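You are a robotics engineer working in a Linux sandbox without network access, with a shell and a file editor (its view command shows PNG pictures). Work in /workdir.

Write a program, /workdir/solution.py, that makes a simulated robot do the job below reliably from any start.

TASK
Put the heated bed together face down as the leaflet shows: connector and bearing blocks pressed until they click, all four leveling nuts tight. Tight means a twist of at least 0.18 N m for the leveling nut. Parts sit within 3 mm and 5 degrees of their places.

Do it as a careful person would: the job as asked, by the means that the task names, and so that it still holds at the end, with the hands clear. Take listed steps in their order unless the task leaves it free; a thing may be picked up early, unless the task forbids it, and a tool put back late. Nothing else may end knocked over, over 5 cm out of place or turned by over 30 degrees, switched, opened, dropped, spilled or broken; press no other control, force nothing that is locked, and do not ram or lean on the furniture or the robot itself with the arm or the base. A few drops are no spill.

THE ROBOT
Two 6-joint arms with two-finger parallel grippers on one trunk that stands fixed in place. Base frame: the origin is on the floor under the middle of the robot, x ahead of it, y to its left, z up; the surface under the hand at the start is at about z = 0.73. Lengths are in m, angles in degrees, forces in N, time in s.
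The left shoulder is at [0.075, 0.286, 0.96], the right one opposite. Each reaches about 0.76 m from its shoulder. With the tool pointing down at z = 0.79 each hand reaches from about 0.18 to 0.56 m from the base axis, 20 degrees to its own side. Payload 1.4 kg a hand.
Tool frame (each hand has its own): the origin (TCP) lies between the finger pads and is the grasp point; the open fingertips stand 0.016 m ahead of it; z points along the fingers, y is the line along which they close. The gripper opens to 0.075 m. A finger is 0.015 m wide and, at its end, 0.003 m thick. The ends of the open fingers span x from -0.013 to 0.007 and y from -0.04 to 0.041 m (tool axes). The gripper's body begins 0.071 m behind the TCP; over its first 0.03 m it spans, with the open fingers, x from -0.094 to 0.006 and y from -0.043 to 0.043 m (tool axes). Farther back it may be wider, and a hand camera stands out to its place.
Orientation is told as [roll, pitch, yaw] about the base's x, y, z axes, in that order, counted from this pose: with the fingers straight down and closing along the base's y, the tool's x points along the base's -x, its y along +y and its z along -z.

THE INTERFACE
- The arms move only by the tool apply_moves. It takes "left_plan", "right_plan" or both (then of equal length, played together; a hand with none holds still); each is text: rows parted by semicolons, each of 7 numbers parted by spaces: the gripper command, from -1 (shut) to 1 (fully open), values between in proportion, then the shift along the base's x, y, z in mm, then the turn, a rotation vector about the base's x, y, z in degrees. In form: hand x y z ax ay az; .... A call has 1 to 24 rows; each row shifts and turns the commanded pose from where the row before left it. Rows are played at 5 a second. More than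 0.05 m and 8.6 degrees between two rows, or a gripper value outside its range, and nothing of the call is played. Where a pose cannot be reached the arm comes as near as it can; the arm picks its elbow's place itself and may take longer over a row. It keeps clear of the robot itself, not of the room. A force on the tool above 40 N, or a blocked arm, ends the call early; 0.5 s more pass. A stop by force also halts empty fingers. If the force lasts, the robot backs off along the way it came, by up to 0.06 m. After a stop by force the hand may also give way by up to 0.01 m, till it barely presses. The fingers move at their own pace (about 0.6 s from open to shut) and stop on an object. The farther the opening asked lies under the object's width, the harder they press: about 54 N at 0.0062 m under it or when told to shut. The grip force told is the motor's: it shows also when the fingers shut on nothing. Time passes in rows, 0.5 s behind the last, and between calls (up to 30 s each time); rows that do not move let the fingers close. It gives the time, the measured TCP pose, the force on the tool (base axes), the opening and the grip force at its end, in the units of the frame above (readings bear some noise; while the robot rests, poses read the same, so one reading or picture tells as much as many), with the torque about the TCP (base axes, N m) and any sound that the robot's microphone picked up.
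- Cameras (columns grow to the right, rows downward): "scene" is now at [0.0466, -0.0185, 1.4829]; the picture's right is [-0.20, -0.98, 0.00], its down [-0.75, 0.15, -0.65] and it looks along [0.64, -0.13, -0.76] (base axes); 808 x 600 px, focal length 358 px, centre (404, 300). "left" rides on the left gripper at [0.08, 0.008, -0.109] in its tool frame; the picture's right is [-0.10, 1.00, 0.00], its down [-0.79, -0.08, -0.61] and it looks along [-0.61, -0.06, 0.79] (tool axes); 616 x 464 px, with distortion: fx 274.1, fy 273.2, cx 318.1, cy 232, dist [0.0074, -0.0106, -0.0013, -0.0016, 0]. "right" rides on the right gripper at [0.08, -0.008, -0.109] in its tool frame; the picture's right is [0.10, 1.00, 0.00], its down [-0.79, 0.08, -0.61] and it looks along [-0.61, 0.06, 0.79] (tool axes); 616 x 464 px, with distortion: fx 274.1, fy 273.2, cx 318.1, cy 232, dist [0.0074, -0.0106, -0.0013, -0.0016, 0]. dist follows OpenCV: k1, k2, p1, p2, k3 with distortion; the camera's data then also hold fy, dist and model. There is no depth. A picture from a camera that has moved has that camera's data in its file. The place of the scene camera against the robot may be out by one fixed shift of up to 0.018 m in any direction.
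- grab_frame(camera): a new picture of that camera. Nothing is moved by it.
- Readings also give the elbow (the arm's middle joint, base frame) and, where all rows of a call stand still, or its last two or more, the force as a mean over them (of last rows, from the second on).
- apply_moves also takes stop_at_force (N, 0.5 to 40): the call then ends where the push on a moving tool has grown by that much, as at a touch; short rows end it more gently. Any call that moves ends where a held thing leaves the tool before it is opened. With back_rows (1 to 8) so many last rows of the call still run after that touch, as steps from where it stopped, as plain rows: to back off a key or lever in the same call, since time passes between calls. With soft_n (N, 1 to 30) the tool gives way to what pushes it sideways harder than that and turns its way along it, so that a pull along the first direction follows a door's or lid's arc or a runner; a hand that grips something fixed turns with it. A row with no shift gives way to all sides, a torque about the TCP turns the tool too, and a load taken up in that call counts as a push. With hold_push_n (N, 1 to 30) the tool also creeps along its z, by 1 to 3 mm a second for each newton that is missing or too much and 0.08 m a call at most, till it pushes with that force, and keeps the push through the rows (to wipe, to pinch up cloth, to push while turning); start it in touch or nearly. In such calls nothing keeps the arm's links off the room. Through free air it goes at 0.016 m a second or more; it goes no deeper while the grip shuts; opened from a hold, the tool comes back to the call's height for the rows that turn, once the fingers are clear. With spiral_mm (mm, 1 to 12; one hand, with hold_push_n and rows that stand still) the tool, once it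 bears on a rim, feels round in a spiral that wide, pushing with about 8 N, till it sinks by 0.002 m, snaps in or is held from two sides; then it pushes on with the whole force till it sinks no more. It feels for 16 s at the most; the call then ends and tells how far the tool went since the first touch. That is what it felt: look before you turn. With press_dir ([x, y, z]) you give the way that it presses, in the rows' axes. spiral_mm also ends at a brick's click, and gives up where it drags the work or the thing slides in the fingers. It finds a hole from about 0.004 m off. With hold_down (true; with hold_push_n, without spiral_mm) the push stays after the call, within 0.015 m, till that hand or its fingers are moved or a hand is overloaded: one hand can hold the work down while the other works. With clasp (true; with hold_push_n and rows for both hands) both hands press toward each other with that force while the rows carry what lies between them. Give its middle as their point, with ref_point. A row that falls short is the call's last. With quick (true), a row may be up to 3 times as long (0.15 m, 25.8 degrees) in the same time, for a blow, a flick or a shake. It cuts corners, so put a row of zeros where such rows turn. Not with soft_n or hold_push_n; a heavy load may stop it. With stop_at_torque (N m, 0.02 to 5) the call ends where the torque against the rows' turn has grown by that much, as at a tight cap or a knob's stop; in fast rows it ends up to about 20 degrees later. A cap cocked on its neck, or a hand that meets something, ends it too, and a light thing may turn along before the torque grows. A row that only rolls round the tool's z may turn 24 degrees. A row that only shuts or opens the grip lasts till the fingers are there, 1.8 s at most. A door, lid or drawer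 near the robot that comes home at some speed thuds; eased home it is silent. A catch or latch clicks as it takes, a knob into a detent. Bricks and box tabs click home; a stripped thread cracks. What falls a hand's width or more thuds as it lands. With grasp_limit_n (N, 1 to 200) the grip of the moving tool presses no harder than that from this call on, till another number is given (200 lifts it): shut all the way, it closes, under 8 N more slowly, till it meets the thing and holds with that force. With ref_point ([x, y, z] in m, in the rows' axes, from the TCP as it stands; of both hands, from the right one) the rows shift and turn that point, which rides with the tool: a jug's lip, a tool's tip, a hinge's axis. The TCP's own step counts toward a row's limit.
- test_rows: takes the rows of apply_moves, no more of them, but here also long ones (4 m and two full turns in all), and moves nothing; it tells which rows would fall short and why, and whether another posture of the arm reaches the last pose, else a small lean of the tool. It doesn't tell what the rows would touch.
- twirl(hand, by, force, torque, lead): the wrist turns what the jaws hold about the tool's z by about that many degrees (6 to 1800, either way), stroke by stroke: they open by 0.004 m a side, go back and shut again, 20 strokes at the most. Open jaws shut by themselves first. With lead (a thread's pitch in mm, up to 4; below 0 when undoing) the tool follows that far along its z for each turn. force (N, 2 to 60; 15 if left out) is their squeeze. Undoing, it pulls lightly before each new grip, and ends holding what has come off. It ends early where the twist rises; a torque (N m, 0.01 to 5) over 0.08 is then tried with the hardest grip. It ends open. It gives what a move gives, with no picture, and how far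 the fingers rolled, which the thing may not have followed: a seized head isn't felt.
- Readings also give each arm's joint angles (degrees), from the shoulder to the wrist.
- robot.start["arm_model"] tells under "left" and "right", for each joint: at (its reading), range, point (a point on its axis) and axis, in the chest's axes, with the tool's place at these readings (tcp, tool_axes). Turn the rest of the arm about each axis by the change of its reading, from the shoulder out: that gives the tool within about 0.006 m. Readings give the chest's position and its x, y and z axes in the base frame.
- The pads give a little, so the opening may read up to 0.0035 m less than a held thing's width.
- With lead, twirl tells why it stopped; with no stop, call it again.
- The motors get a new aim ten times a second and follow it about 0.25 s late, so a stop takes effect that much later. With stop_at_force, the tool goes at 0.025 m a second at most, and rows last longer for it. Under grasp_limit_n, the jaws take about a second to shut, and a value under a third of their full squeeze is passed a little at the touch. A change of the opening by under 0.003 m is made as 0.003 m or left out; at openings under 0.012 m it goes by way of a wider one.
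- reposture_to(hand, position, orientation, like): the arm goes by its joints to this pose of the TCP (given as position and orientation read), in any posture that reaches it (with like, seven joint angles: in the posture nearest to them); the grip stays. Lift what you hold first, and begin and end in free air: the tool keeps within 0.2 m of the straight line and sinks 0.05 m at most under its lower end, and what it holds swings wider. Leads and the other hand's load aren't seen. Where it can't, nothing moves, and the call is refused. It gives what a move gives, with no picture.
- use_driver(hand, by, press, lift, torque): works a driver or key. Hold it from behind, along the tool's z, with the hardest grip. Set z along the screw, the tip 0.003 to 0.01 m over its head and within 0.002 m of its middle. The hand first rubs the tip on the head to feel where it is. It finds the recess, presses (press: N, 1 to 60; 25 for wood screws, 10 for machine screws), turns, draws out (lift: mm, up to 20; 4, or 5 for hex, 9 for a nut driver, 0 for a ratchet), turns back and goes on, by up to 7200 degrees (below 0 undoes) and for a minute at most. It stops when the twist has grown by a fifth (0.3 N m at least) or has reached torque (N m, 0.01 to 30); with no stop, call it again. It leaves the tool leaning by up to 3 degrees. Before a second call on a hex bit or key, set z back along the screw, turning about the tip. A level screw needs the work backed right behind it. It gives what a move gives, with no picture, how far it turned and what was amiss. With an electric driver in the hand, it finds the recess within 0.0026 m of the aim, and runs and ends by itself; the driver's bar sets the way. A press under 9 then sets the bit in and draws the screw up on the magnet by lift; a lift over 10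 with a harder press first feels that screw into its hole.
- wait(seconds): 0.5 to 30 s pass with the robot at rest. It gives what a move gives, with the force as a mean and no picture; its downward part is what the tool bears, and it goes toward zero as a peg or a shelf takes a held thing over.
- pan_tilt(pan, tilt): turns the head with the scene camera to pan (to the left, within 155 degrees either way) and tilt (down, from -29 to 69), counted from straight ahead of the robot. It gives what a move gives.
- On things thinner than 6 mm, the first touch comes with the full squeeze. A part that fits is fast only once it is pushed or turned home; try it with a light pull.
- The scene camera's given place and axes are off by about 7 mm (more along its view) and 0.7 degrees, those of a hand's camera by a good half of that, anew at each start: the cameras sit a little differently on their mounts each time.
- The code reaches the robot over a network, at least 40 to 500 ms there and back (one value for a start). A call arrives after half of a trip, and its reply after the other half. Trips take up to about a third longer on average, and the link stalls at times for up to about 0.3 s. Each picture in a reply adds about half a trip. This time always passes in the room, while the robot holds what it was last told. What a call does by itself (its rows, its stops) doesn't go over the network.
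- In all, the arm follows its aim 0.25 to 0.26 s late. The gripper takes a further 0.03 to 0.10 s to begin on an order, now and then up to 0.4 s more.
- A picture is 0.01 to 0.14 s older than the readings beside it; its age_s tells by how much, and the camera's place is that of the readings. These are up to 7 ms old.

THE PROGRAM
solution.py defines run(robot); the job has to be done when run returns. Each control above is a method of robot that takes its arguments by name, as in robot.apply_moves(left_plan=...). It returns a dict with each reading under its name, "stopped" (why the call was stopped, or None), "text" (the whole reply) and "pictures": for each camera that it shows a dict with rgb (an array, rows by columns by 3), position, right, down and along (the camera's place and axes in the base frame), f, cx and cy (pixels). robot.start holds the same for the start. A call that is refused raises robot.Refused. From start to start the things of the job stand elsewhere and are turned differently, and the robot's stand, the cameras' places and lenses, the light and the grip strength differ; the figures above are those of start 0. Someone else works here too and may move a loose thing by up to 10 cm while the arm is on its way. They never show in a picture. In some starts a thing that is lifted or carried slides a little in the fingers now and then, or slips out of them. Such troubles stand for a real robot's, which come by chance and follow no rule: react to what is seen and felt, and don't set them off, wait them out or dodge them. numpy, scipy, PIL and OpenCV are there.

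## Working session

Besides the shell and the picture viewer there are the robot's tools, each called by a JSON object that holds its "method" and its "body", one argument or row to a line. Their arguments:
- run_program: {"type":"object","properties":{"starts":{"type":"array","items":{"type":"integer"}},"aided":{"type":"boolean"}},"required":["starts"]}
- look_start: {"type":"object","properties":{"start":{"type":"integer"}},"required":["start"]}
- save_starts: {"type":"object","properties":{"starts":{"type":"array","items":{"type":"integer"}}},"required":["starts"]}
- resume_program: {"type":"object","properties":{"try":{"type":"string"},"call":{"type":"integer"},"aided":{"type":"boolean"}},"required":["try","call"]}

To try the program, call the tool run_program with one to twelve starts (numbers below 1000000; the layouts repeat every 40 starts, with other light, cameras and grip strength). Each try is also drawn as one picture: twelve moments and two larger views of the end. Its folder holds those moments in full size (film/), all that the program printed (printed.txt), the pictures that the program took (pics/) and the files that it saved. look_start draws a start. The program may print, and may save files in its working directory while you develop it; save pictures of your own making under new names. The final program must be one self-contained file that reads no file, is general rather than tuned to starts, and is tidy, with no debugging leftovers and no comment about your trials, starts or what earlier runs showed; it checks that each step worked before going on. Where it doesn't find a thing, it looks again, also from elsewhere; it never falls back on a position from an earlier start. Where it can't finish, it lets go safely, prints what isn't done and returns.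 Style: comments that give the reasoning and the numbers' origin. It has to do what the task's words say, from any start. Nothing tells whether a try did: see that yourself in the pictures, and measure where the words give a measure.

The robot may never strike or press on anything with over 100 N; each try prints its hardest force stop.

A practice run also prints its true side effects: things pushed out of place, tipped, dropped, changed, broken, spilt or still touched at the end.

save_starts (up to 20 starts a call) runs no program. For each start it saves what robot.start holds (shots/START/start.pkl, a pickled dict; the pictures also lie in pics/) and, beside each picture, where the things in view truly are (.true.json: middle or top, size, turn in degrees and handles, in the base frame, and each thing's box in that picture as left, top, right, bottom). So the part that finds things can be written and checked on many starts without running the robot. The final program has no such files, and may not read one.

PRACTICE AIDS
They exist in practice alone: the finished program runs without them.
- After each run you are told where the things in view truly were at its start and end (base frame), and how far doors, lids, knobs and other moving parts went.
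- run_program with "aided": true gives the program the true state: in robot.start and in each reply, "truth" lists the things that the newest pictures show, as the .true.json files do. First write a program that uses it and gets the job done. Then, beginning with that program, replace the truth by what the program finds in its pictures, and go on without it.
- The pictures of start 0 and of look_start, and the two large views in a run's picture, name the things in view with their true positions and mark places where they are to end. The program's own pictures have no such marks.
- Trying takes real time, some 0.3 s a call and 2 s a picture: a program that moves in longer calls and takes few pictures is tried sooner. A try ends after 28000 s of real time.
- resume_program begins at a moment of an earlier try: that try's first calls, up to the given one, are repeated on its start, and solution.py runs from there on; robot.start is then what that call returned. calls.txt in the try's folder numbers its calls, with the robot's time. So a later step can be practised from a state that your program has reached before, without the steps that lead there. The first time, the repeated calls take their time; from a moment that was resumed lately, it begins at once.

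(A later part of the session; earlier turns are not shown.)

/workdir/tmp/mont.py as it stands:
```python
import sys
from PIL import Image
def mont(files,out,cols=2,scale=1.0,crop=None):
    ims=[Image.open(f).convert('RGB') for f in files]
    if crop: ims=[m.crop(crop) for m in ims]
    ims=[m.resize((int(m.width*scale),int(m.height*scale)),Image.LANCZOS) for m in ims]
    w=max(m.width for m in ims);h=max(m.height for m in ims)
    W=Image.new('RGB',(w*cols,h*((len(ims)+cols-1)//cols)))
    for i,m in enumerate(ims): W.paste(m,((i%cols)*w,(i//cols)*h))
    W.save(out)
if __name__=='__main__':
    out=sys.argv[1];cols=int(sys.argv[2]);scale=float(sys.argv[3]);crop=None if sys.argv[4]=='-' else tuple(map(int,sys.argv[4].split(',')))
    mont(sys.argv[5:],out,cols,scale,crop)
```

{"method": "run_program", "body": {
  "starts": [160,161,162,163,164,165,166,167,168,194],
  "aided": false
}}

```text
start 160: the program ran to its end; ended at 3359 s after 1727 calls; force stops 0; side effects: none; picture: runs/048_start160/film.png
truly, at the start (base frame, m): heated bed plate middle [0.598, -0.11, 0.76], turned -6.0 degrees; strain relief middle [0.475, 0.03, 0.748], turned -134.0 degrees; tall bed spacer middle [0.476, 0.212, 0.751], turned 104.0 degrees; tall bed spacer middle [0.374, 0.031, 0.739], turned -106.0 degrees; short bed spacer middle [0.485, 0.264, 0.736], turned -133.0 degrees; tall bed spacer middle [0.376, 0.159, 0.738], turned 90.0 degrees; bed carriage middle [0.602, 0.115, 0.756], turned -90.0 degrees; heater connector middle [0.418, -0.049, 0.748], turned 10.0 degrees; linear bearing block middle [0.362, -0.201, 0.742], turned 34.0 degrees; leveling nut middle [0.432, -0.187, 0.748], turned -42.0 degrees; leveling nut middle [0.383,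 -0.293, 0.745], turned 167.0 degrees; leveling nut middle [0.38, -0.121, 0.741], turned 99.0 degrees; leveling nut middle [0.679, -0.312, 0.748], turned 178.0 degrees; orange cloth middle [0.528, 0.416, 0.748], its own corners [[0.634, 0.439, 0.731], [0.527, 0.445, 0.731], [0.462, 0.346, 0.744], [0.57, 0.471, 0.732]], 25% lying open; green work board middle [0.54, -0.1, 0.74], turned -90.0 degrees; hex key middle [0.49, 0.72, 0.862], turned -90.0 degrees
truly, at the end (base frame, m): heated bed plate middle [0.476, -0.18, 0.76], turned -13.0 degrees; strain relief middle [0.449, -0.102, 0.755], turned -13.0 degrees; tall bed spacer middle [0.517, -0.246, 0.758], turned 49.0 degrees; tall bed spacer middle [0.542, -0.139, 0.758], turned -89.0 degrees; tall bed spacer middle [0.41, -0.221, 0.758], turned -51.0 degrees; bed carriage middle [0.476, -0.18, 0.772], turned 167.0 degrees; heater connector middle [0.494, -0.122, 0.76], turned 166.0 degrees; linear bearing block middle [0.454, -0.175, 0.783], turned -13.0 degrees; linear bearing block middle [0.497, -0.185, 0.783], turned -13.0 degrees; leveling nut middle [0.517, -0.246, 0.777], turned -61.0 degrees; leveling nut middle [0.41, -0.221, 0.777], turned -161.0 degrees; leveling nut middle [0.435, -0.114, 0.777], turned 52.0 degrees; leveling nut middle [0.542, -0.139, 0.777], turned -162.0 degrees; orange cloth middle [0.528, 0.416, 0.748], its own corners [[0.634, 0.439, 0.731], [0.527, 0.445, 0.731], [0.462, 0.346, 0.744], [0.57, 0.471, 0.732]], 25% lying open; hex key middle [0.49, 0.72, 0.862], turned -90.0 degrees; red parts tray middle [0.58, 0.64, 0.873], turned -90.0 degrees
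The heated bed is together.

start 161: the program ran to its end; ended at 865 s after 420 calls; force stops 0; side effects: none; picture: runs/048_start161/film.png
truly, at the start (base frame, m): heated bed plate middle [0.505, -0.138, 0.76], turned 95.0 degrees; strain relief middle [0.326, 0.007, 0.748], turned 136.0 degrees; tall bed spacer middle [0.29, 0.269, 0.739], turned 64.0 degrees; tall bed spacer middle [0.344, 0.082, 0.751], turned -115.0 degrees; short bed spacer middle [0.432, 0.231, 0.748], turned 5.0 degrees; tall bed spacer middle [0.384, -0.058, 0.751], turned 18.0 degrees; bed carriage middle [0.507, 0.103, 0.756], turned -90.0 degrees; heater connector middle [0.313, -0.07, 0.748], turned 22.0 degrees; linear bearing block middle [0.356, -0.2, 0.754], turned -84.0 degrees; linear bearing block middle [0.385, -0.304, 0.754], turned -54.0 degrees; leveling nut middle [0.297, -0.232, 0.748], turned 96.0 degrees; leveling nut middle [0.496, -0.425, 0.748], turned -87.0 degrees; leveling nut middle [0.484, -0.273, 0.748], turned 19.0 degrees; leveling nut middle [0.432, -0.412, 0.748], turned 164.0 degrees; green work board middle [0.444, -0.111, 0.74], turned -90.0 degrees
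truly, at the end (base frame, m): heated bed plate middle [0.462, -0.152, 0.76], turned 99.0 degrees; strain relief middle [0.399, -0.205, 0.755], turned 98.0 degrees; tall bed spacer middle [0.29, 0.269, 0.739], turned 64.0 degrees; tall bed spacer middle [0.344, 0.082, 0.751], turned -115.0 degrees; short bed spacer middle [0.432, 0.231, 0.748], turned 5.0 degrees; tall bed spacer middle [0.384, -0.058, 0.751], turned 18.0 degrees; bed carriage middle [0.501, 0.103, 0.756], turned -63.0 degrees; heater connector middle [0.317, -0.131, 0.748], turned -4.0 degrees; linear bearing block middle [0.356, -0.2, 0.754], turned -84.0 degrees; linear bearing block middle [0.385, -0.304, 0.754], turned -54.0 degrees; leveling nut middle [0.297, -0.232, 0.748], turned 96.0 degrees; leveling nut middle [0.496, -0.425, 0.748], turned -87.0 degrees; leveling nut middle [0.484, -0.273, 0.748], turned 19.0 degrees; leveling nut middle [0.432, -0.412, 0.748], turned 164.0 degrees; orange cloth middle [0.428, 0.416, 0.748], its own corners [[0.534, 0.439, 0.731], [0.427, 0.446, 0.731], [0.362, 0.346, 0.744], [0.47, 0.471, 0.732]], 25% lying open; hex key middle [0.39, 0.72, 0.862], turned -90.0 degrees
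truly, parts that move: spool scale tare button slides from 0 (shut) to 2 (open) mm: -0 at the start, -0 to -0 on the way, -0 at the end
Stopped, because no grip brings the connector to its place.
Not done: 1 x connector, 1 x short spacer, 3 x tall spacer, 1 x carriage, 2 x bearing block, 4 x leveling nut.

start 162: the program ran to its end; ended at 2561 s after 1522 calls; force stops 0; side effects: none; picture: runs/048_start162/film.png
truly, at the start (base frame, m): heated bed plate middle [0.512, -0.072, 0.76], turned 109.0 degrees; strain relief middle [0.367, 0.06, 0.741], turned 46.0 degrees; tall bed spacer middle [0.338, 0.165, 0.739], turned 30.0 degrees; tall bed spacer middle [0.444, 0.172, 0.751], turned -34.0 degrees; short bed spacer middle [0.335, 0.231, 0.736], turned 39.0 degrees; tall bed spacer middle [0.5, 0.057, 0.751], turned -160.0 degrees; bed carriage middle [0.602, 0.165, 0.756], turned -90.0 degrees; heater connector middle [0.471, 0.122, 0.748], turned -104.0 degrees; linear bearing block middle [0.445, -0.2, 0.754], turned -90.0 degrees; linear bearing block middle [0.597, -0.252, 0.754], turned 173.0 degrees; leveling nut middle [0.651, -0.065, 0.748], turned -166.0 degrees; leveling nut middle [0.414, -0.362, 0.748], turned -30.0 degrees; leveling nut middle [0.354, -0.228, 0.736], turned 12.0 degrees; leveling nut middle [0.486, -0.319, 0.748], turned -18.0 degrees; green work board middle [0.54, -0.05, 0.74], turned -90.0 degrees
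truly, at the end (base frame, m): heated bed plate middle [0.465, -0.179, 0.76], turned 89.0 degrees; strain relief middle [0.394, -0.221, 0.755], turned 88.0 degrees; tall bed spacer middle [0.519, -0.236, 0.758], turned -24.0 degrees; short bed spacer middle [0.409, -0.233, 0.76], turned -49.0 degrees; tall bed spacer middle [0.411, -0.124, 0.758], turned 159.0 degrees; bed carriage middle [0.465, -0.18, 0.772], turned -91.0 degrees; heater connector middle [0.405, -0.173, 0.76], turned 88.0 degrees; linear bearing block middle [0.465, -0.158, 0.783], turned -91.0 degrees; linear bearing block middle [0.464, -0.202, 0.783], turned -91.0 degrees; leveling nut middle [0.521, -0.126, 0.777], turned -178.0 degrees; leveling nut middle [0.519, -0.236, 0.777], turned -25.0 degrees; leveling nut middle [0.409, -0.233, 0.777], turned -70.0 degrees; leveling nut middle [0.411, -0.123, 0.777], turned -6.0 degrees; orange cloth middle [0.528, 0.466, 0.748], its own corners [[0.634, 0.489, 0.731], [0.527, 0.495, 0.731], [0.462, 0.396, 0.744], [0.57, 0.521, 0.732]], 25% lying open; hex key middle [0.49, 0.77, 0.862], turned -90.0 degrees; red parts tray middle [0.58, 0.69, 0.873], turned -90.0 degrees
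The heated bed is together.

start 163: the program ran to its end; ended at 2898 s after 1599 calls; force stops 0; side effects: none; picture: runs/048_start163/film.png
truly, at the start (base frame, m): heated bed plate middle [0.549, 0.061, 0.76], turned -108.0 degrees; strain relief middle [0.384, 0.116, 0.747], turned 142.0 degrees; tall bed spacer middle [0.539, 0.421, 0.738], turned -2.0 degrees; tall bed spacer middle [0.51, 0.209, 0.751], turned 149.0 degrees; short bed spacer middle [0.31, 0.192, 0.736], turned -166.0 degrees; tall bed spacer middle [0.37, 0.196, 0.738], turned 91.0 degrees; bed carriage middle [0.602, 0.265, 0.756], turned -90.0 degrees; heater connector middle [0.415, 0.302, 0.748], turned -34.0 degrees; linear bearing block middle [0.395, -0.126, 0.754], turned 117.0 degrees; linear bearing block middle [0.627, -0.236, 0.754], turned -123.0 degrees; leveling nut middle [0.496, -0.077, 0.748], turned 178.0 degrees; leveling nut middle [0.484, -0.244, 0.748], turned -75.0 degrees; leveling nut middle [0.416, -0.046, 0.748], turned -30.0 degrees; leveling nut middle [0.569, -0.17, 0.748], turned 76.0 degrees; green work board middle [0.54, 0.05, 0.74], turned -90.0 degrees
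truly, at the end (base frame, m): heated bed plate middle [0.482, 0.117, 0.76], turned -98.0 degrees; strain relief middle [0.557, 0.15, 0.755], turned -98.0 degrees; tall bed spacer middle [0.436, 0.179, 0.758], turned 156.0 degrees; bed carriage middle [0.482, 0.117, 0.772], turned -98.0 degrees; heater connector middle [0.541, 0.104, 0.76], turned 81.0 degrees; linear bearing block middle [0.485, 0.139, 0.783], turned 82.0 degrees; linear bearing block middle [0.479, 0.096, 0.783], turned -99.0 degrees; leveling nut middle [0.529, 0.055, 0.777], turned -179.0 degrees; leveling nut middle [0.435, 0.179, 0.777], turned -69.0 degrees; leveling nut middle [0.544, 0.164, 0.777], turned -48.0 degrees; leveling nut middle [0.42, 0.07, 0.777], turned 67.0 degrees; orange cloth middle [0.528, 0.566, 0.748], its own corners [[0.634, 0.589, 0.731], [0.527, 0.595, 0.731], [0.462, 0.496, 0.744], [0.57, 0.621, 0.732]], 25% lying open
The heated bed is together.

start 164: the program ran to its end; ended at 2546 s after 1370 calls; force stops 0; side effects: none; picture: runs/048_start164/film.png
truly, at the start (base frame, m): heated bed plate middle [0.455, 0.05, 0.76], turned -90.0 degrees; strain relief middle [0.275, 0.199, 0.744], turned 103.0 degrees; tall bed spacer middle [0.347, 0.415, 0.738], turned 0.0 degrees; tall bed spacer middle [0.521, 0.158, 0.751], turned -38.0 degrees; short bed spacer middle [0.445, 0.371, 0.748], turned 93.0 degrees; tall bed spacer middle [0.377, 0.234, 0.751], turned 134.0 degrees; bed carriage middle [0.502, 0.265, 0.756], turned -90.0 degrees; heater connector middle [0.31, 0.122, 0.748], turned 42.0 degrees; linear bearing block middle [0.251, 0.009, 0.742], turned 2.0 degrees; linear bearing block middle [0.449, -0.272, 0.754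], turned 148.0 degrees; leveling nut middle [0.476, -0.093, 0.748], turned 118.0 degrees; leveling nut middle [0.508, -0.212, 0.748], turned 115.0 degrees; leveling nut middle [0.334, 0.002, 0.748], turned 42.0 degrees; leveling nut middle [0.408, -0.19, 0.748], turned -32.0 degrees; green work board middle [0.44, 0.05, 0.74], turned -90.0 degrees; orange cloth middle [0.428, 0.566, 0.748], its own corners [[0.534, 0.589, 0.731], [0.427, 0.596, 0.731], [0.362, 0.496, 0.744], [0.47, 0.621, 0.732]], 25% lying open
truly, at the end (base frame, m): heated bed plate middle [0.421, 0.047, 0.76], turned -90.0 degrees; strain relief middle [0.491, 0.09, 0.755], turned -91.0 degrees; tall bed spacer middle [0.365, 0.102, 0.758], turned -64.0 degrees; tall bed spacer middle [0.476, -0.008, 0.758], turned -71.0 degrees; tall bed spacer middle [0.366, -0.009, 0.758], turned 31.0 degrees; bed carriage middle [0.421, 0.047, 0.772], turned -90.0 degrees; heater connector middle [0.481, 0.042, 0.76], turned -92.0 degrees; linear bearing block middle [0.421, 0.069, 0.783], turned 90.0 degrees; linear bearing block middle [0.421, 0.025, 0.783], turned 90.0 degrees; leveling nut middle [0.476, 0.102, 0.777], turned 109.0 degrees; leveling nut middle [0.366, -0.008, 0.777], turned 96.0 degrees; leveling nut middle [0.366, 0.102, 0.777], turned 10.0 degrees; leveling nut middle [0.476, -0.008, 0.777], turned -56.0 degrees; orange cloth middle [0.426, 0.566, 0.747], its own corners [[0.535, 0.589, 0.731], [0.429, 0.595, 0.731], [0.355, 0.5, 0.746], [0.468, 0.63, 0.733]], 27% lying open; red parts tray middle [0.48, 0.79, 0.873], turned -90.0 degrees
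The heated bed is together.

start 165: the program ran to its end; ended at 3114 s after 1663 calls; force stops 0; side effects: none; picture: runs/048_start165/film.png
truly, at the start (base frame, m): heated bed plate middle [0.492, -0.124, 0.76], turned -92.0 degrees; strain relief middle [0.371, 0.093, 0.748], turned 92.0 degrees; tall bed spacer middle [0.255, 0.019, 0.739], turned 125.0 degrees; tall bed spacer middle [0.396, 0.042, 0.751], turned -82.0 degrees; short bed spacer middle [0.312, 0.211, 0.748], turned 15.0 degrees; tall bed spacer middle [0.279, -0.019, 0.739], turned 162.0 degrees; bed carriage middle [0.502, 0.115, 0.756], turned -90.0 degrees; heater connector middle [0.295, 0.137, 0.748], turned -35.0 degrees; linear bearing block middle [0.271, -0.27, 0.748], turned 97.0 degrees; linear bearing block middle [0.548, -0.312, 0.754], turned 104.0 degrees; leveling nut middle [0.494, -0.284, 0.748], turned -178.0 degrees; leveling nut middle [0.548, -0.4, 0.748], turned 22.0 degrees; leveling nut middle [0.272, -0.173, 0.74], turned -36.0 degrees; leveling nut middle [0.344, -0.397, 0.748], turned 90.0 degrees; green work board middle [0.44, -0.1, 0.74], turned -90.0 degrees
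truly, at the end (base frame, m): heated bed plate middle [0.431, -0.115, 0.76], turned -92.0 degrees; strain relief middle [0.503, -0.074, 0.755], turned -92.0 degrees; tall bed spacer middle [0.378, -0.059, 0.758], turned 107.0 degrees; tall bed spacer middle [0.484, -0.172, 0.758], turned -147.0 degrees; short bed spacer middle [0.488, -0.062, 0.76], turned 29.0 degrees; tall bed spacer middle [0.375, -0.169, 0.758], turned 50.0 degrees; bed carriage middle [0.431, -0.114, 0.772], turned -92.0 degrees; heater connector middle [0.491, -0.122, 0.76], turned -92.0 degrees; linear bearing block middle [0.43, -0.136, 0.783], turned 88.0 degrees; linear bearing block middle [0.431, -0.092, 0.783], turned 89.0 degrees; leveling nut middle [0.488, -0.062, 0.777], turned 108.0 degrees; leveling nut middle [0.378, -0.059, 0.777], turned 53.0 degrees; leveling nut middle [0.485, -0.172, 0.777], turned -170.0 degrees; leveling nut middle [0.375, -0.168, 0.777], turned 55.0 degrees; orange cloth middle [0.428, 0.416, 0.748], its own corners [[0.534, 0.439, 0.731], [0.427, 0.446, 0.731], [0.362, 0.346, 0.744], [0.47, 0.471, 0.732]], 25% lying open; green parts tray middle [0.48, 0.75, 0.873], turned -90.0 degrees
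The heated bed is together.

start 166: the program ran to its end; ended at 2560 s after 1360 calls; force stops 0; side effects: none; picture: runs/048_start166/film.png
truly, at the start (base frame, m): heated bed plate middle [0.586, 0.058, 0.76], turned 81.0 degrees; strain relief middle [0.458, 0.23, 0.748], turned -141.0 degrees; tall bed spacer middle [0.399, 0.398, 0.751], turned -132.0 degrees; tall bed spacer middle [0.471, 0.094, 0.751], turned -14.0 degrees; short bed spacer middle [0.295, 0.342, 0.736], turned -89.0 degrees; tall bed spacer middle [0.379, 0.198, 0.738], turned -90.0 degrees; bed carriage middle [0.602, 0.265, 0.756], turned -90.0 degrees; heater connector middle [0.537, 0.171, 0.748], turned -8.0 degrees; linear bearing block middle [0.558, -0.1, 0.754], turned 55.0 degrees; linear bearing block middle [0.487, -0.237, 0.754], turned 116.0 degrees; leveling nut middle [0.454, -0.035, 0.748], turned 104.0 degrees; leveling nut middle [0.431, -0.23, 0.748], turned -161.0 degrees; leveling nut middle [0.38, -0.098, 0.741], turned 168.0 degrees; leveling nut middle [0.464, -0.162, 0.748], turned -56.0 degrees; green work board middle [0.54, 0.05, 0.74], turned -90.0 degrees
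truly, at the end (base frame, m): heated bed plate middle [0.463, 0.101, 0.76], turned 88.0 degrees; strain relief middle [0.392, 0.06, 0.755], turned 88.0 degrees; tall bed spacer middle [0.52, 0.155, 0.758], turned -164.0 degrees; tall bed spacer middle [0.41, 0.157, 0.758], turned -45.0 degrees; tall bed spacer middle [0.517, 0.044, 0.758], turned -26.0 degrees; bed carriage middle [0.464, 0.1, 0.772], turned -92.0 degrees; heater connector middle [0.403, 0.108, 0.76], turned 88.0 degrees; linear bearing block middle [0.463, 0.078, 0.783], turned 88.0 degrees; linear bearing block middle [0.464, 0.122, 0.783], turned 87.0 degrees; leveling nut middle [0.407, 0.047, 0.777], turned 49.0 degrees; leveling nut middle [0.517, 0.044, 0.777], turned -147.0 degrees; leveling nut middle [0.41, 0.157, 0.777], turned 136.0 degrees; leveling nut middle [0.52, 0.154, 0.777], turned -50.0 degrees; orange cloth middle [0.528, 0.566, 0.748], its own corners [[0.634, 0.589, 0.731], [0.527, 0.596, 0.731], [0.462, 0.496, 0.744], [0.57, 0.621, 0.732]], 25% lying open
The heated bed is together.

start 167: the program ran to its end; ended at 3099 s after 1540 calls; force stops 0; side effects: none; picture: runs/048_start167/film.png
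truly, at the start (base frame, m): heated bed plate middle [0.53, -0.004, 0.76], turned 2.0 degrees; strain relief middle [0.382, 0.195, 0.748], turned 136.0 degrees; tall bed spacer middle [0.516, 0.36, 0.739], turned -16.0 degrees; tall bed spacer middle [0.46, 0.108, 0.751], turned -76.0 degrees; short bed spacer middle [0.477, 0.339, 0.748], turned 96.0 degrees; tall bed spacer middle [0.36, 0.055, 0.751], turned 86.0 degrees; bed carriage middle [0.552, 0.215, 0.756], turned -90.0 degrees; heater connector middle [0.528, 0.111, 0.748], turned -83.0 degrees; linear bearing block middle [0.387, -0.02, 0.754], turned 145.0 degrees; linear bearing block middle [0.393, -0.314, 0.754], turned 142.0 degrees; leveling nut middle [0.306, -0.045, 0.736], turned -55.0 degrees; leveling nut middle [0.527, -0.293, 0.748], turned -47.0 degrees; leveling nut middle [0.311, -0.137, 0.736], turned -109.0 degrees; leveling nut middle [0.352, -0.218, 0.748], turned -124.0 degrees; green work board middle [0.49, 0.0, 0.74], turned -90.0 degrees
truly, at the end (base frame, m): heated bed plate middle [0.436, -0.026, 0.76], turned 10.0 degrees; strain relief middle [0.382, 0.035, 0.755], turned 10.0 degrees; tall bed spacer middle [0.392, -0.09, 0.758], turned -174.0 degrees; tall bed spacer middle [0.481, 0.038, 0.758], turned -83.0 degrees; tall bed spacer middle [0.5, -0.071, 0.758], turned 41.0 degrees; bed carriage middle [0.436, -0.025, 0.772], turned 10.0 degrees; heater connector middle [0.43, 0.034, 0.76], turned 9.0 degrees; linear bearing block middle [0.414, -0.029, 0.783], turned -170.0 degrees; linear bearing block middle [0.457, -0.021, 0.783], turned -170.0 degrees; leveling nut middle [0.372, 0.019, 0.777], turned -59.0 degrees; leveling nut middle [0.392, -0.089, 0.777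], turned -30.0 degrees; leveling nut middle [0.481, 0.038, 0.777], turned -21.0 degrees; leveling nut middle [0.5, -0.07, 0.777], turned -123.0 degrees; orange cloth middle [0.478, 0.515, 0.748], its own corners [[0.584, 0.539, 0.731], [0.477, 0.545, 0.731], [0.404, 0.44, 0.737], [0.52, 0.571, 0.732]], 25% lying open; red parts tray middle [0.53, 0.74, 0.873], turned -90.0 degrees; hex key middle [0.44, 0.82, 0.862], turned -90.0 degrees
The heated bed is together.

start 168: the program ran to its end; ended at 2254 s after 1276 calls; force stops 0; side effects: none; picture: runs/048_start168/film.png
truly, at the start (base frame, m): heated bed plate middle [0.455, 0.05, 0.76], turned -90.0 degrees; strain relief middle [0.362, 0.24, 0.748], turned -4.0 degrees; tall bed spacer middle [0.256, 0.102, 0.739], turned -66.0 degrees; tall bed spacer middle [0.292, 0.153, 0.751], turned 81.0 degrees; short bed spacer middle [0.402, 0.436, 0.736], turned 50.0 degrees; tall bed spacer middle [0.33, 0.187, 0.751], turned -173.0 degrees; bed carriage middle [0.502, 0.265, 0.756], turned -90.0 degrees; heater connector middle [0.403, 0.301, 0.748], turned 112.0 degrees; linear bearing block middle [0.554, -0.057, 0.754], turned 113.0 degrees; linear bearing block middle [0.348, -0.206, 0.754], turned -113.0 degrees; leveling nut middle [0.504, -0.116, 0.748], turned 14.0 degrees; leveling nut middle [0.493, -0.264, 0.748], turned -154.0 degrees; leveling nut middle [0.291, -0.122, 0.748], turned -163.0 degrees; leveling nut middle [0.583, -0.259, 0.748], turned 112.0 degrees; green work board middle [0.44, 0.05, 0.74], turned -90.0 degrees
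truly, at the end (base frame, m): heated bed plate middle [0.409, 0.024, 0.76], turned -92.0 degrees; strain relief middle [0.479, 0.065, 0.755], turned -92.0 degrees; tall bed spacer middle [0.461, -0.033, 0.758], turned -131.0 degrees; tall bed spacer middle [0.355, 0.081, 0.758], turned 151.0 degrees; bed carriage middle [0.408, 0.024, 0.772], turned -92.0 degrees; heater connector middle [0.468, 0.017, 0.76], turned 87.0 degrees; linear bearing block middle [0.409, 0.046, 0.783], turned 88.0 degrees; linear bearing block middle [0.408, 0.002, 0.783], turned -92.0 degrees; leveling nut middle [0.465, 0.077, 0.777], turned -26.0 degrees; leveling nut middle [0.352, -0.029, 0.777], turned -158.0 degrees; leveling nut middle [0.462, -0.033, 0.777], turned 144.0 degrees; leveling nut middle [0.355, 0.08, 0.777], turned 173.0 degrees; orange cloth middle [0.428, 0.566, 0.748], its own corners [[0.534, 0.589, 0.731], [0.427, 0.596, 0.731], [0.362, 0.496, 0.744], [0.47, 0.621, 0.732]], 25% lying open; red parts tray middle [0.48, 0.79, 0.873], turned -90.0 degrees
The heated bed is together.

start 194: the program ran to its end; ended at 2441 s after 1347 calls; force stops 0; side effects: none; picture: runs/048_start194/film.png
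truly, at the start (base frame, m): heated bed plate middle [0.494, -0.024, 0.76], turned 95.0 degrees; strain relief middle [0.376, 0.126, 0.748], turned -45.0 degrees; tall bed spacer middle [0.48, 0.378, 0.739], turned 5.0 degrees; tall bed spacer middle [0.347, 0.06, 0.751], turned 133.0 degrees; short bed spacer middle [0.345, 0.331, 0.748], turned 104.0 degrees; tall bed spacer middle [0.438, 0.208, 0.751], turned -52.0 degrees; bed carriage middle [0.546, 0.214, 0.756], turned -89.0 degrees; heater connector middle [0.439, 0.248, 0.748], turned -129.0 degrees; linear bearing block middle [0.355, 0.002, 0.754], turned 28.0 degrees; linear bearing block middle [0.366, -0.224, 0.754], turned 1.0 degrees; leveling nut middle [0.62, -0.046, 0.748], turned -23.0 degrees; leveling nut middle [0.384, -0.293, 0.748], turned -8.0 degrees; leveling nut middle [0.531, -0.169, 0.748], turned -138.0 degrees; leveling nut middle [0.649, -0.26, 0.746], turned -99.0 degrees; green work board middle [0.489, -0.003, 0.74], turned -89.0 degrees
truly, at the end (base frame, m): heated bed plate middle [0.431, -0.016, 0.76], turned 107.0 degrees; strain relief middle [0.376, -0.077, 0.755], turned 105.0 degrees; tall bed spacer middle [0.499, -0.053, 0.758], turned -41.0 degrees; short bed spacer middle [0.394, -0.084, 0.76], turned 49.0 degrees; tall bed spacer middle [0.468, 0.052, 0.758], turned -80.0 degrees; bed carriage middle [0.431, -0.016, 0.772], turned -73.0 degrees; heater connector middle [0.372, -0.028, 0.76], turned 105.0 degrees; linear bearing block middle [0.424, 0.005, 0.783], turned -73.0 degrees; linear bearing block middle [0.437, -0.037, 0.783], turned -74.0 degrees; leveling nut middle [0.362, 0.021, 0.777], turned -12.0 degrees; leveling nut middle [0.468, 0.053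, 0.777], turned 4.0 degrees; leveling nut middle [0.394, -0.084, 0.777], turned -171.0 degrees; leveling nut middle [0.499, -0.052, 0.777], turned -94.0 degrees; orange cloth middle [0.478, 0.516, 0.748], its own corners [[0.584, 0.539, 0.731], [0.477, 0.545, 0.731], [0.412, 0.446, 0.744], [0.52, 0.571, 0.732]], 25% lying open; red parts tray middle [0.53, 0.74, 0.873], turned -90.0 degrees; hex key middle [0.44, 0.82, 0.862], turned -90.0 degrees
The heated bed is together.
```

```bash
cd /workdir; cmp solution.py tmp/final_v13.py && echo same; python3 - <<'E'
L=open('/workdir/runs/048_start161/calls.txt').read().splitlines()
print(' '.join(l.split()[0]+('s' if 0 else '') for l in L if 'grab' in l))
E
ls runs/048_start161/film
```

```text
same
4 6 8 10 13 15 17 19 21 23 26 28 30 32 34 37 39 41 43 46 48 50 53 55 57 60 62 65 67 70 72 75 77 79 81 83 86 88 91 93 95 97 100 102 104 106 108 110 112 114 116 118 120 122 126 145 147 151 158 161 165 173 175 176 179 181 185 190 202 217 219 221 224 226 228 231 233 235 238 240 243 248 258 265 267 269 272 274 276 279 281 283 286 288 291 295 297 299 302 304 306 309 311 313 316 318 320 323 325 327 330 332 334 337 339 341 344 346 348 351 353 355 358 360 362 365 367 369 372 374 376 379 381 383 386 388 390 393 395 397 400 402 404 407 409 411 414 416 418
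00_0s.png
01_35s.png
02_66s.png
03_112s.png
04_142s.png
05_209s.png
06_265s.png
07_370s.png
08_462s.png
09_639s.png
10_749s.png
11_865s.png
```

View /workdir/runs/048_start161/film.png

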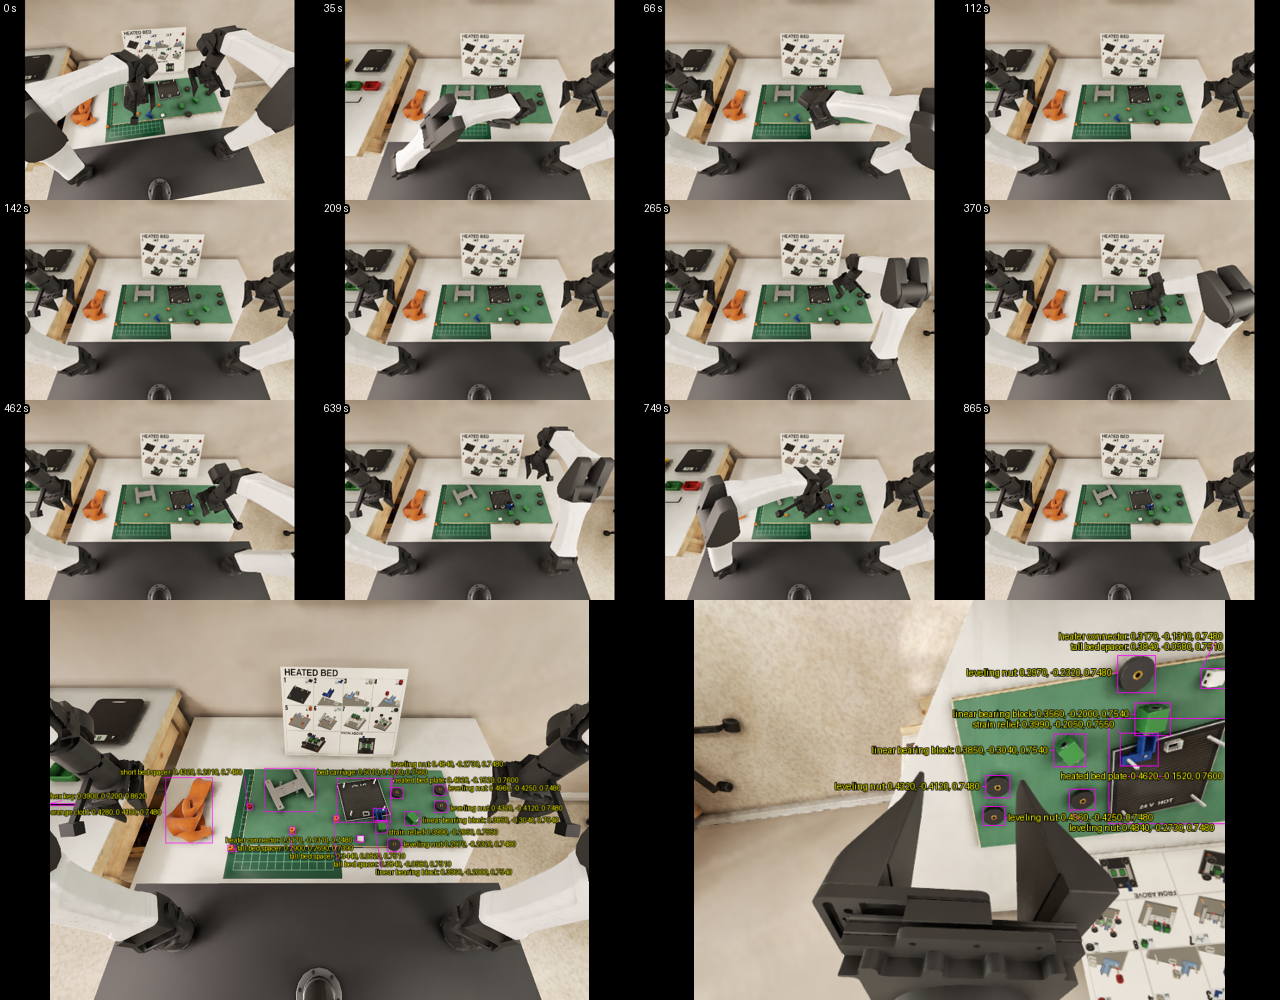

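```bash
cd /workdir; cmp solution.py tmp/final_v13.py && echo same; ls; ls runs 2>/dev/null | tail -5; wc -l solution.py
```

```text
same
build.py
dev
lg.sh
pics
res.sh
runs
shots
solution.py
src
src_v1
src_v10
src_v11
src_v12
src_v13
src_v2
src_v3
src_v4
src_v5
src_v6
src_v7
src_v8
src_v9
start0
tmp
048_start165
048_start166
048_start167
048_start168
048_start194
2989 solution.py
```

```bash
cd /workdir; ls runs/048_start161; cat runs/048_start161/printed.txt; wc -l runs/048_start161/calls.txt; ls runs/048_start161/film; ls runs/048_start161/pics | wc -l
```

```text
calls.txt
film
film.png
pics
printed.txt
solution.py
Stopped, because no grip brings the connector to its place.
Not done: 1 x connector, 1 x short spacer, 3 x tall spacer, 1 x carriage, 2 x bearing block, 4 x leveling nut.
420 runs/048_start161/calls.txt
00_0s.png
01_35s.png
02_66s.png
03_112s.png
04_142s.png
05_209s.png
06_265s.png
07_370s.png
08_462s.png
09_639s.png
10_749s.png
11_865s.png
304
```

```bash
cd /workdir; for s in 160 162 163 164 165 166 167 168 194; do echo == $s; cat runs/048_start$s/printed.txt | tail -5; tail -1 runs/048_start$s/calls.txt | cut -c1-200; done; cat tmp/pp.py; cat tmp/rebuild.py
```

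```text
== 160
The heated bed is together.
1726 3358.9 s apply_moves
== 162
The heated bed is together.
1522 2560.6 s apply_moves
== 163
The heated bed is together.
1599 2897.8 s apply_moves
== 164
The heated bed is together.
1370 2545.6 s apply_moves
== 165
The heated bed is together.
1663 3113.6 s apply_moves
== 166
The heated bed is together.
1360 2560.0 s apply_moves
== 167
The heated bed is together.
1540 3098.9 s apply_moves
== 168
The heated bed is together.
1276 2253.8 s apply_moves
== 194
The heated bed is together.
1347 2440.7 s apply_moves
"""pp.py RUN cols scale call...: montage of the full pictures of these calls (lo-hi ranges allowed)"""
import glob,os,sys
sys.path.insert(0,'/workdir/tmp')
from mont import mont
run=sys.argv[1]
calls=[int(l.split()[0]) for l in open(f'/workdir/runs/{run}/calls.txt') if 'grab_frame' in l]
fs=sorted(glob.glob(f'/workdir/runs/{run}/pics/*.png'),key=lambda f:int(os.path.basename(f).split('_')[0])); fs=[f for f in fs if not os.path.basename(f).startswith('000')]
d=dict(zip(calls[-len(fs):],fs)); sel=[]
for a in sys.argv[4:]:
    lo,hi=(a.split('-')+[a])[:2]; sel+=[c for c in d if int(lo)<=c<=int(hi)]
print(sel)
mont([d[c] for c in sel],'/workdir/tmp/m.jpg',int(sys.argv[2]),float(sys.argv[3]))
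exec(open('/workdir/tmp/rl.py').read())
def rebuild(run):
    """a calibrated cell from the pictures of a try without checkpoints"""
    import types
    n=int(run.split('start')[1]); fs=pic_files(run); cell=cell_at('043_start94',0)
    calls=sorted(fs)
    st=pickle.load(open('/workdir/shots/0/start.pkl','rb'))
    for a in cell.arms.values(): a.errors=ARM_GUESS.copy(); a.calibrated=False
    cell.loose=[];cell.mounted=[];cell.fixtures=[]
    v=read_view(fs[calls[0]]); T,_=search_plate(v); T=T@pose(rot_z(socket_side(v,T).argmax()*np.pi/2))
    G=cell.gauge=Gauge(cell.arms,T); views=[]; good={s:0 for s in SIDES}
    for c in calls[1:]:
        side='left' if 'left' in fs[c] else 'right'
        if good['right']>=9: break
        v=posed_view(run,c,cell,0.075,fs); views.append(v)
        for sh in (0,.03,.2):
            G.forget(sh); r=G.update(v.arm,v)
            if r is not None: break
        good[side]+=bool(r)
    for a in cell.arms.values(): a.calibrated=True
    G.forget(1); out=[]
    for v in views: cell.mark_hand(v); out.append(G.update(v.arm,v))
    for v in views: cell.mark_hand(v)
    cell.settle_socket(views); cell.note_board(views)
    print('calibrated to call',c,[int(o or 0) for o in out],cell.plate[:3,3]*1e3,cell.board[:3,3]*1e3)
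    return cell,fs,c
```

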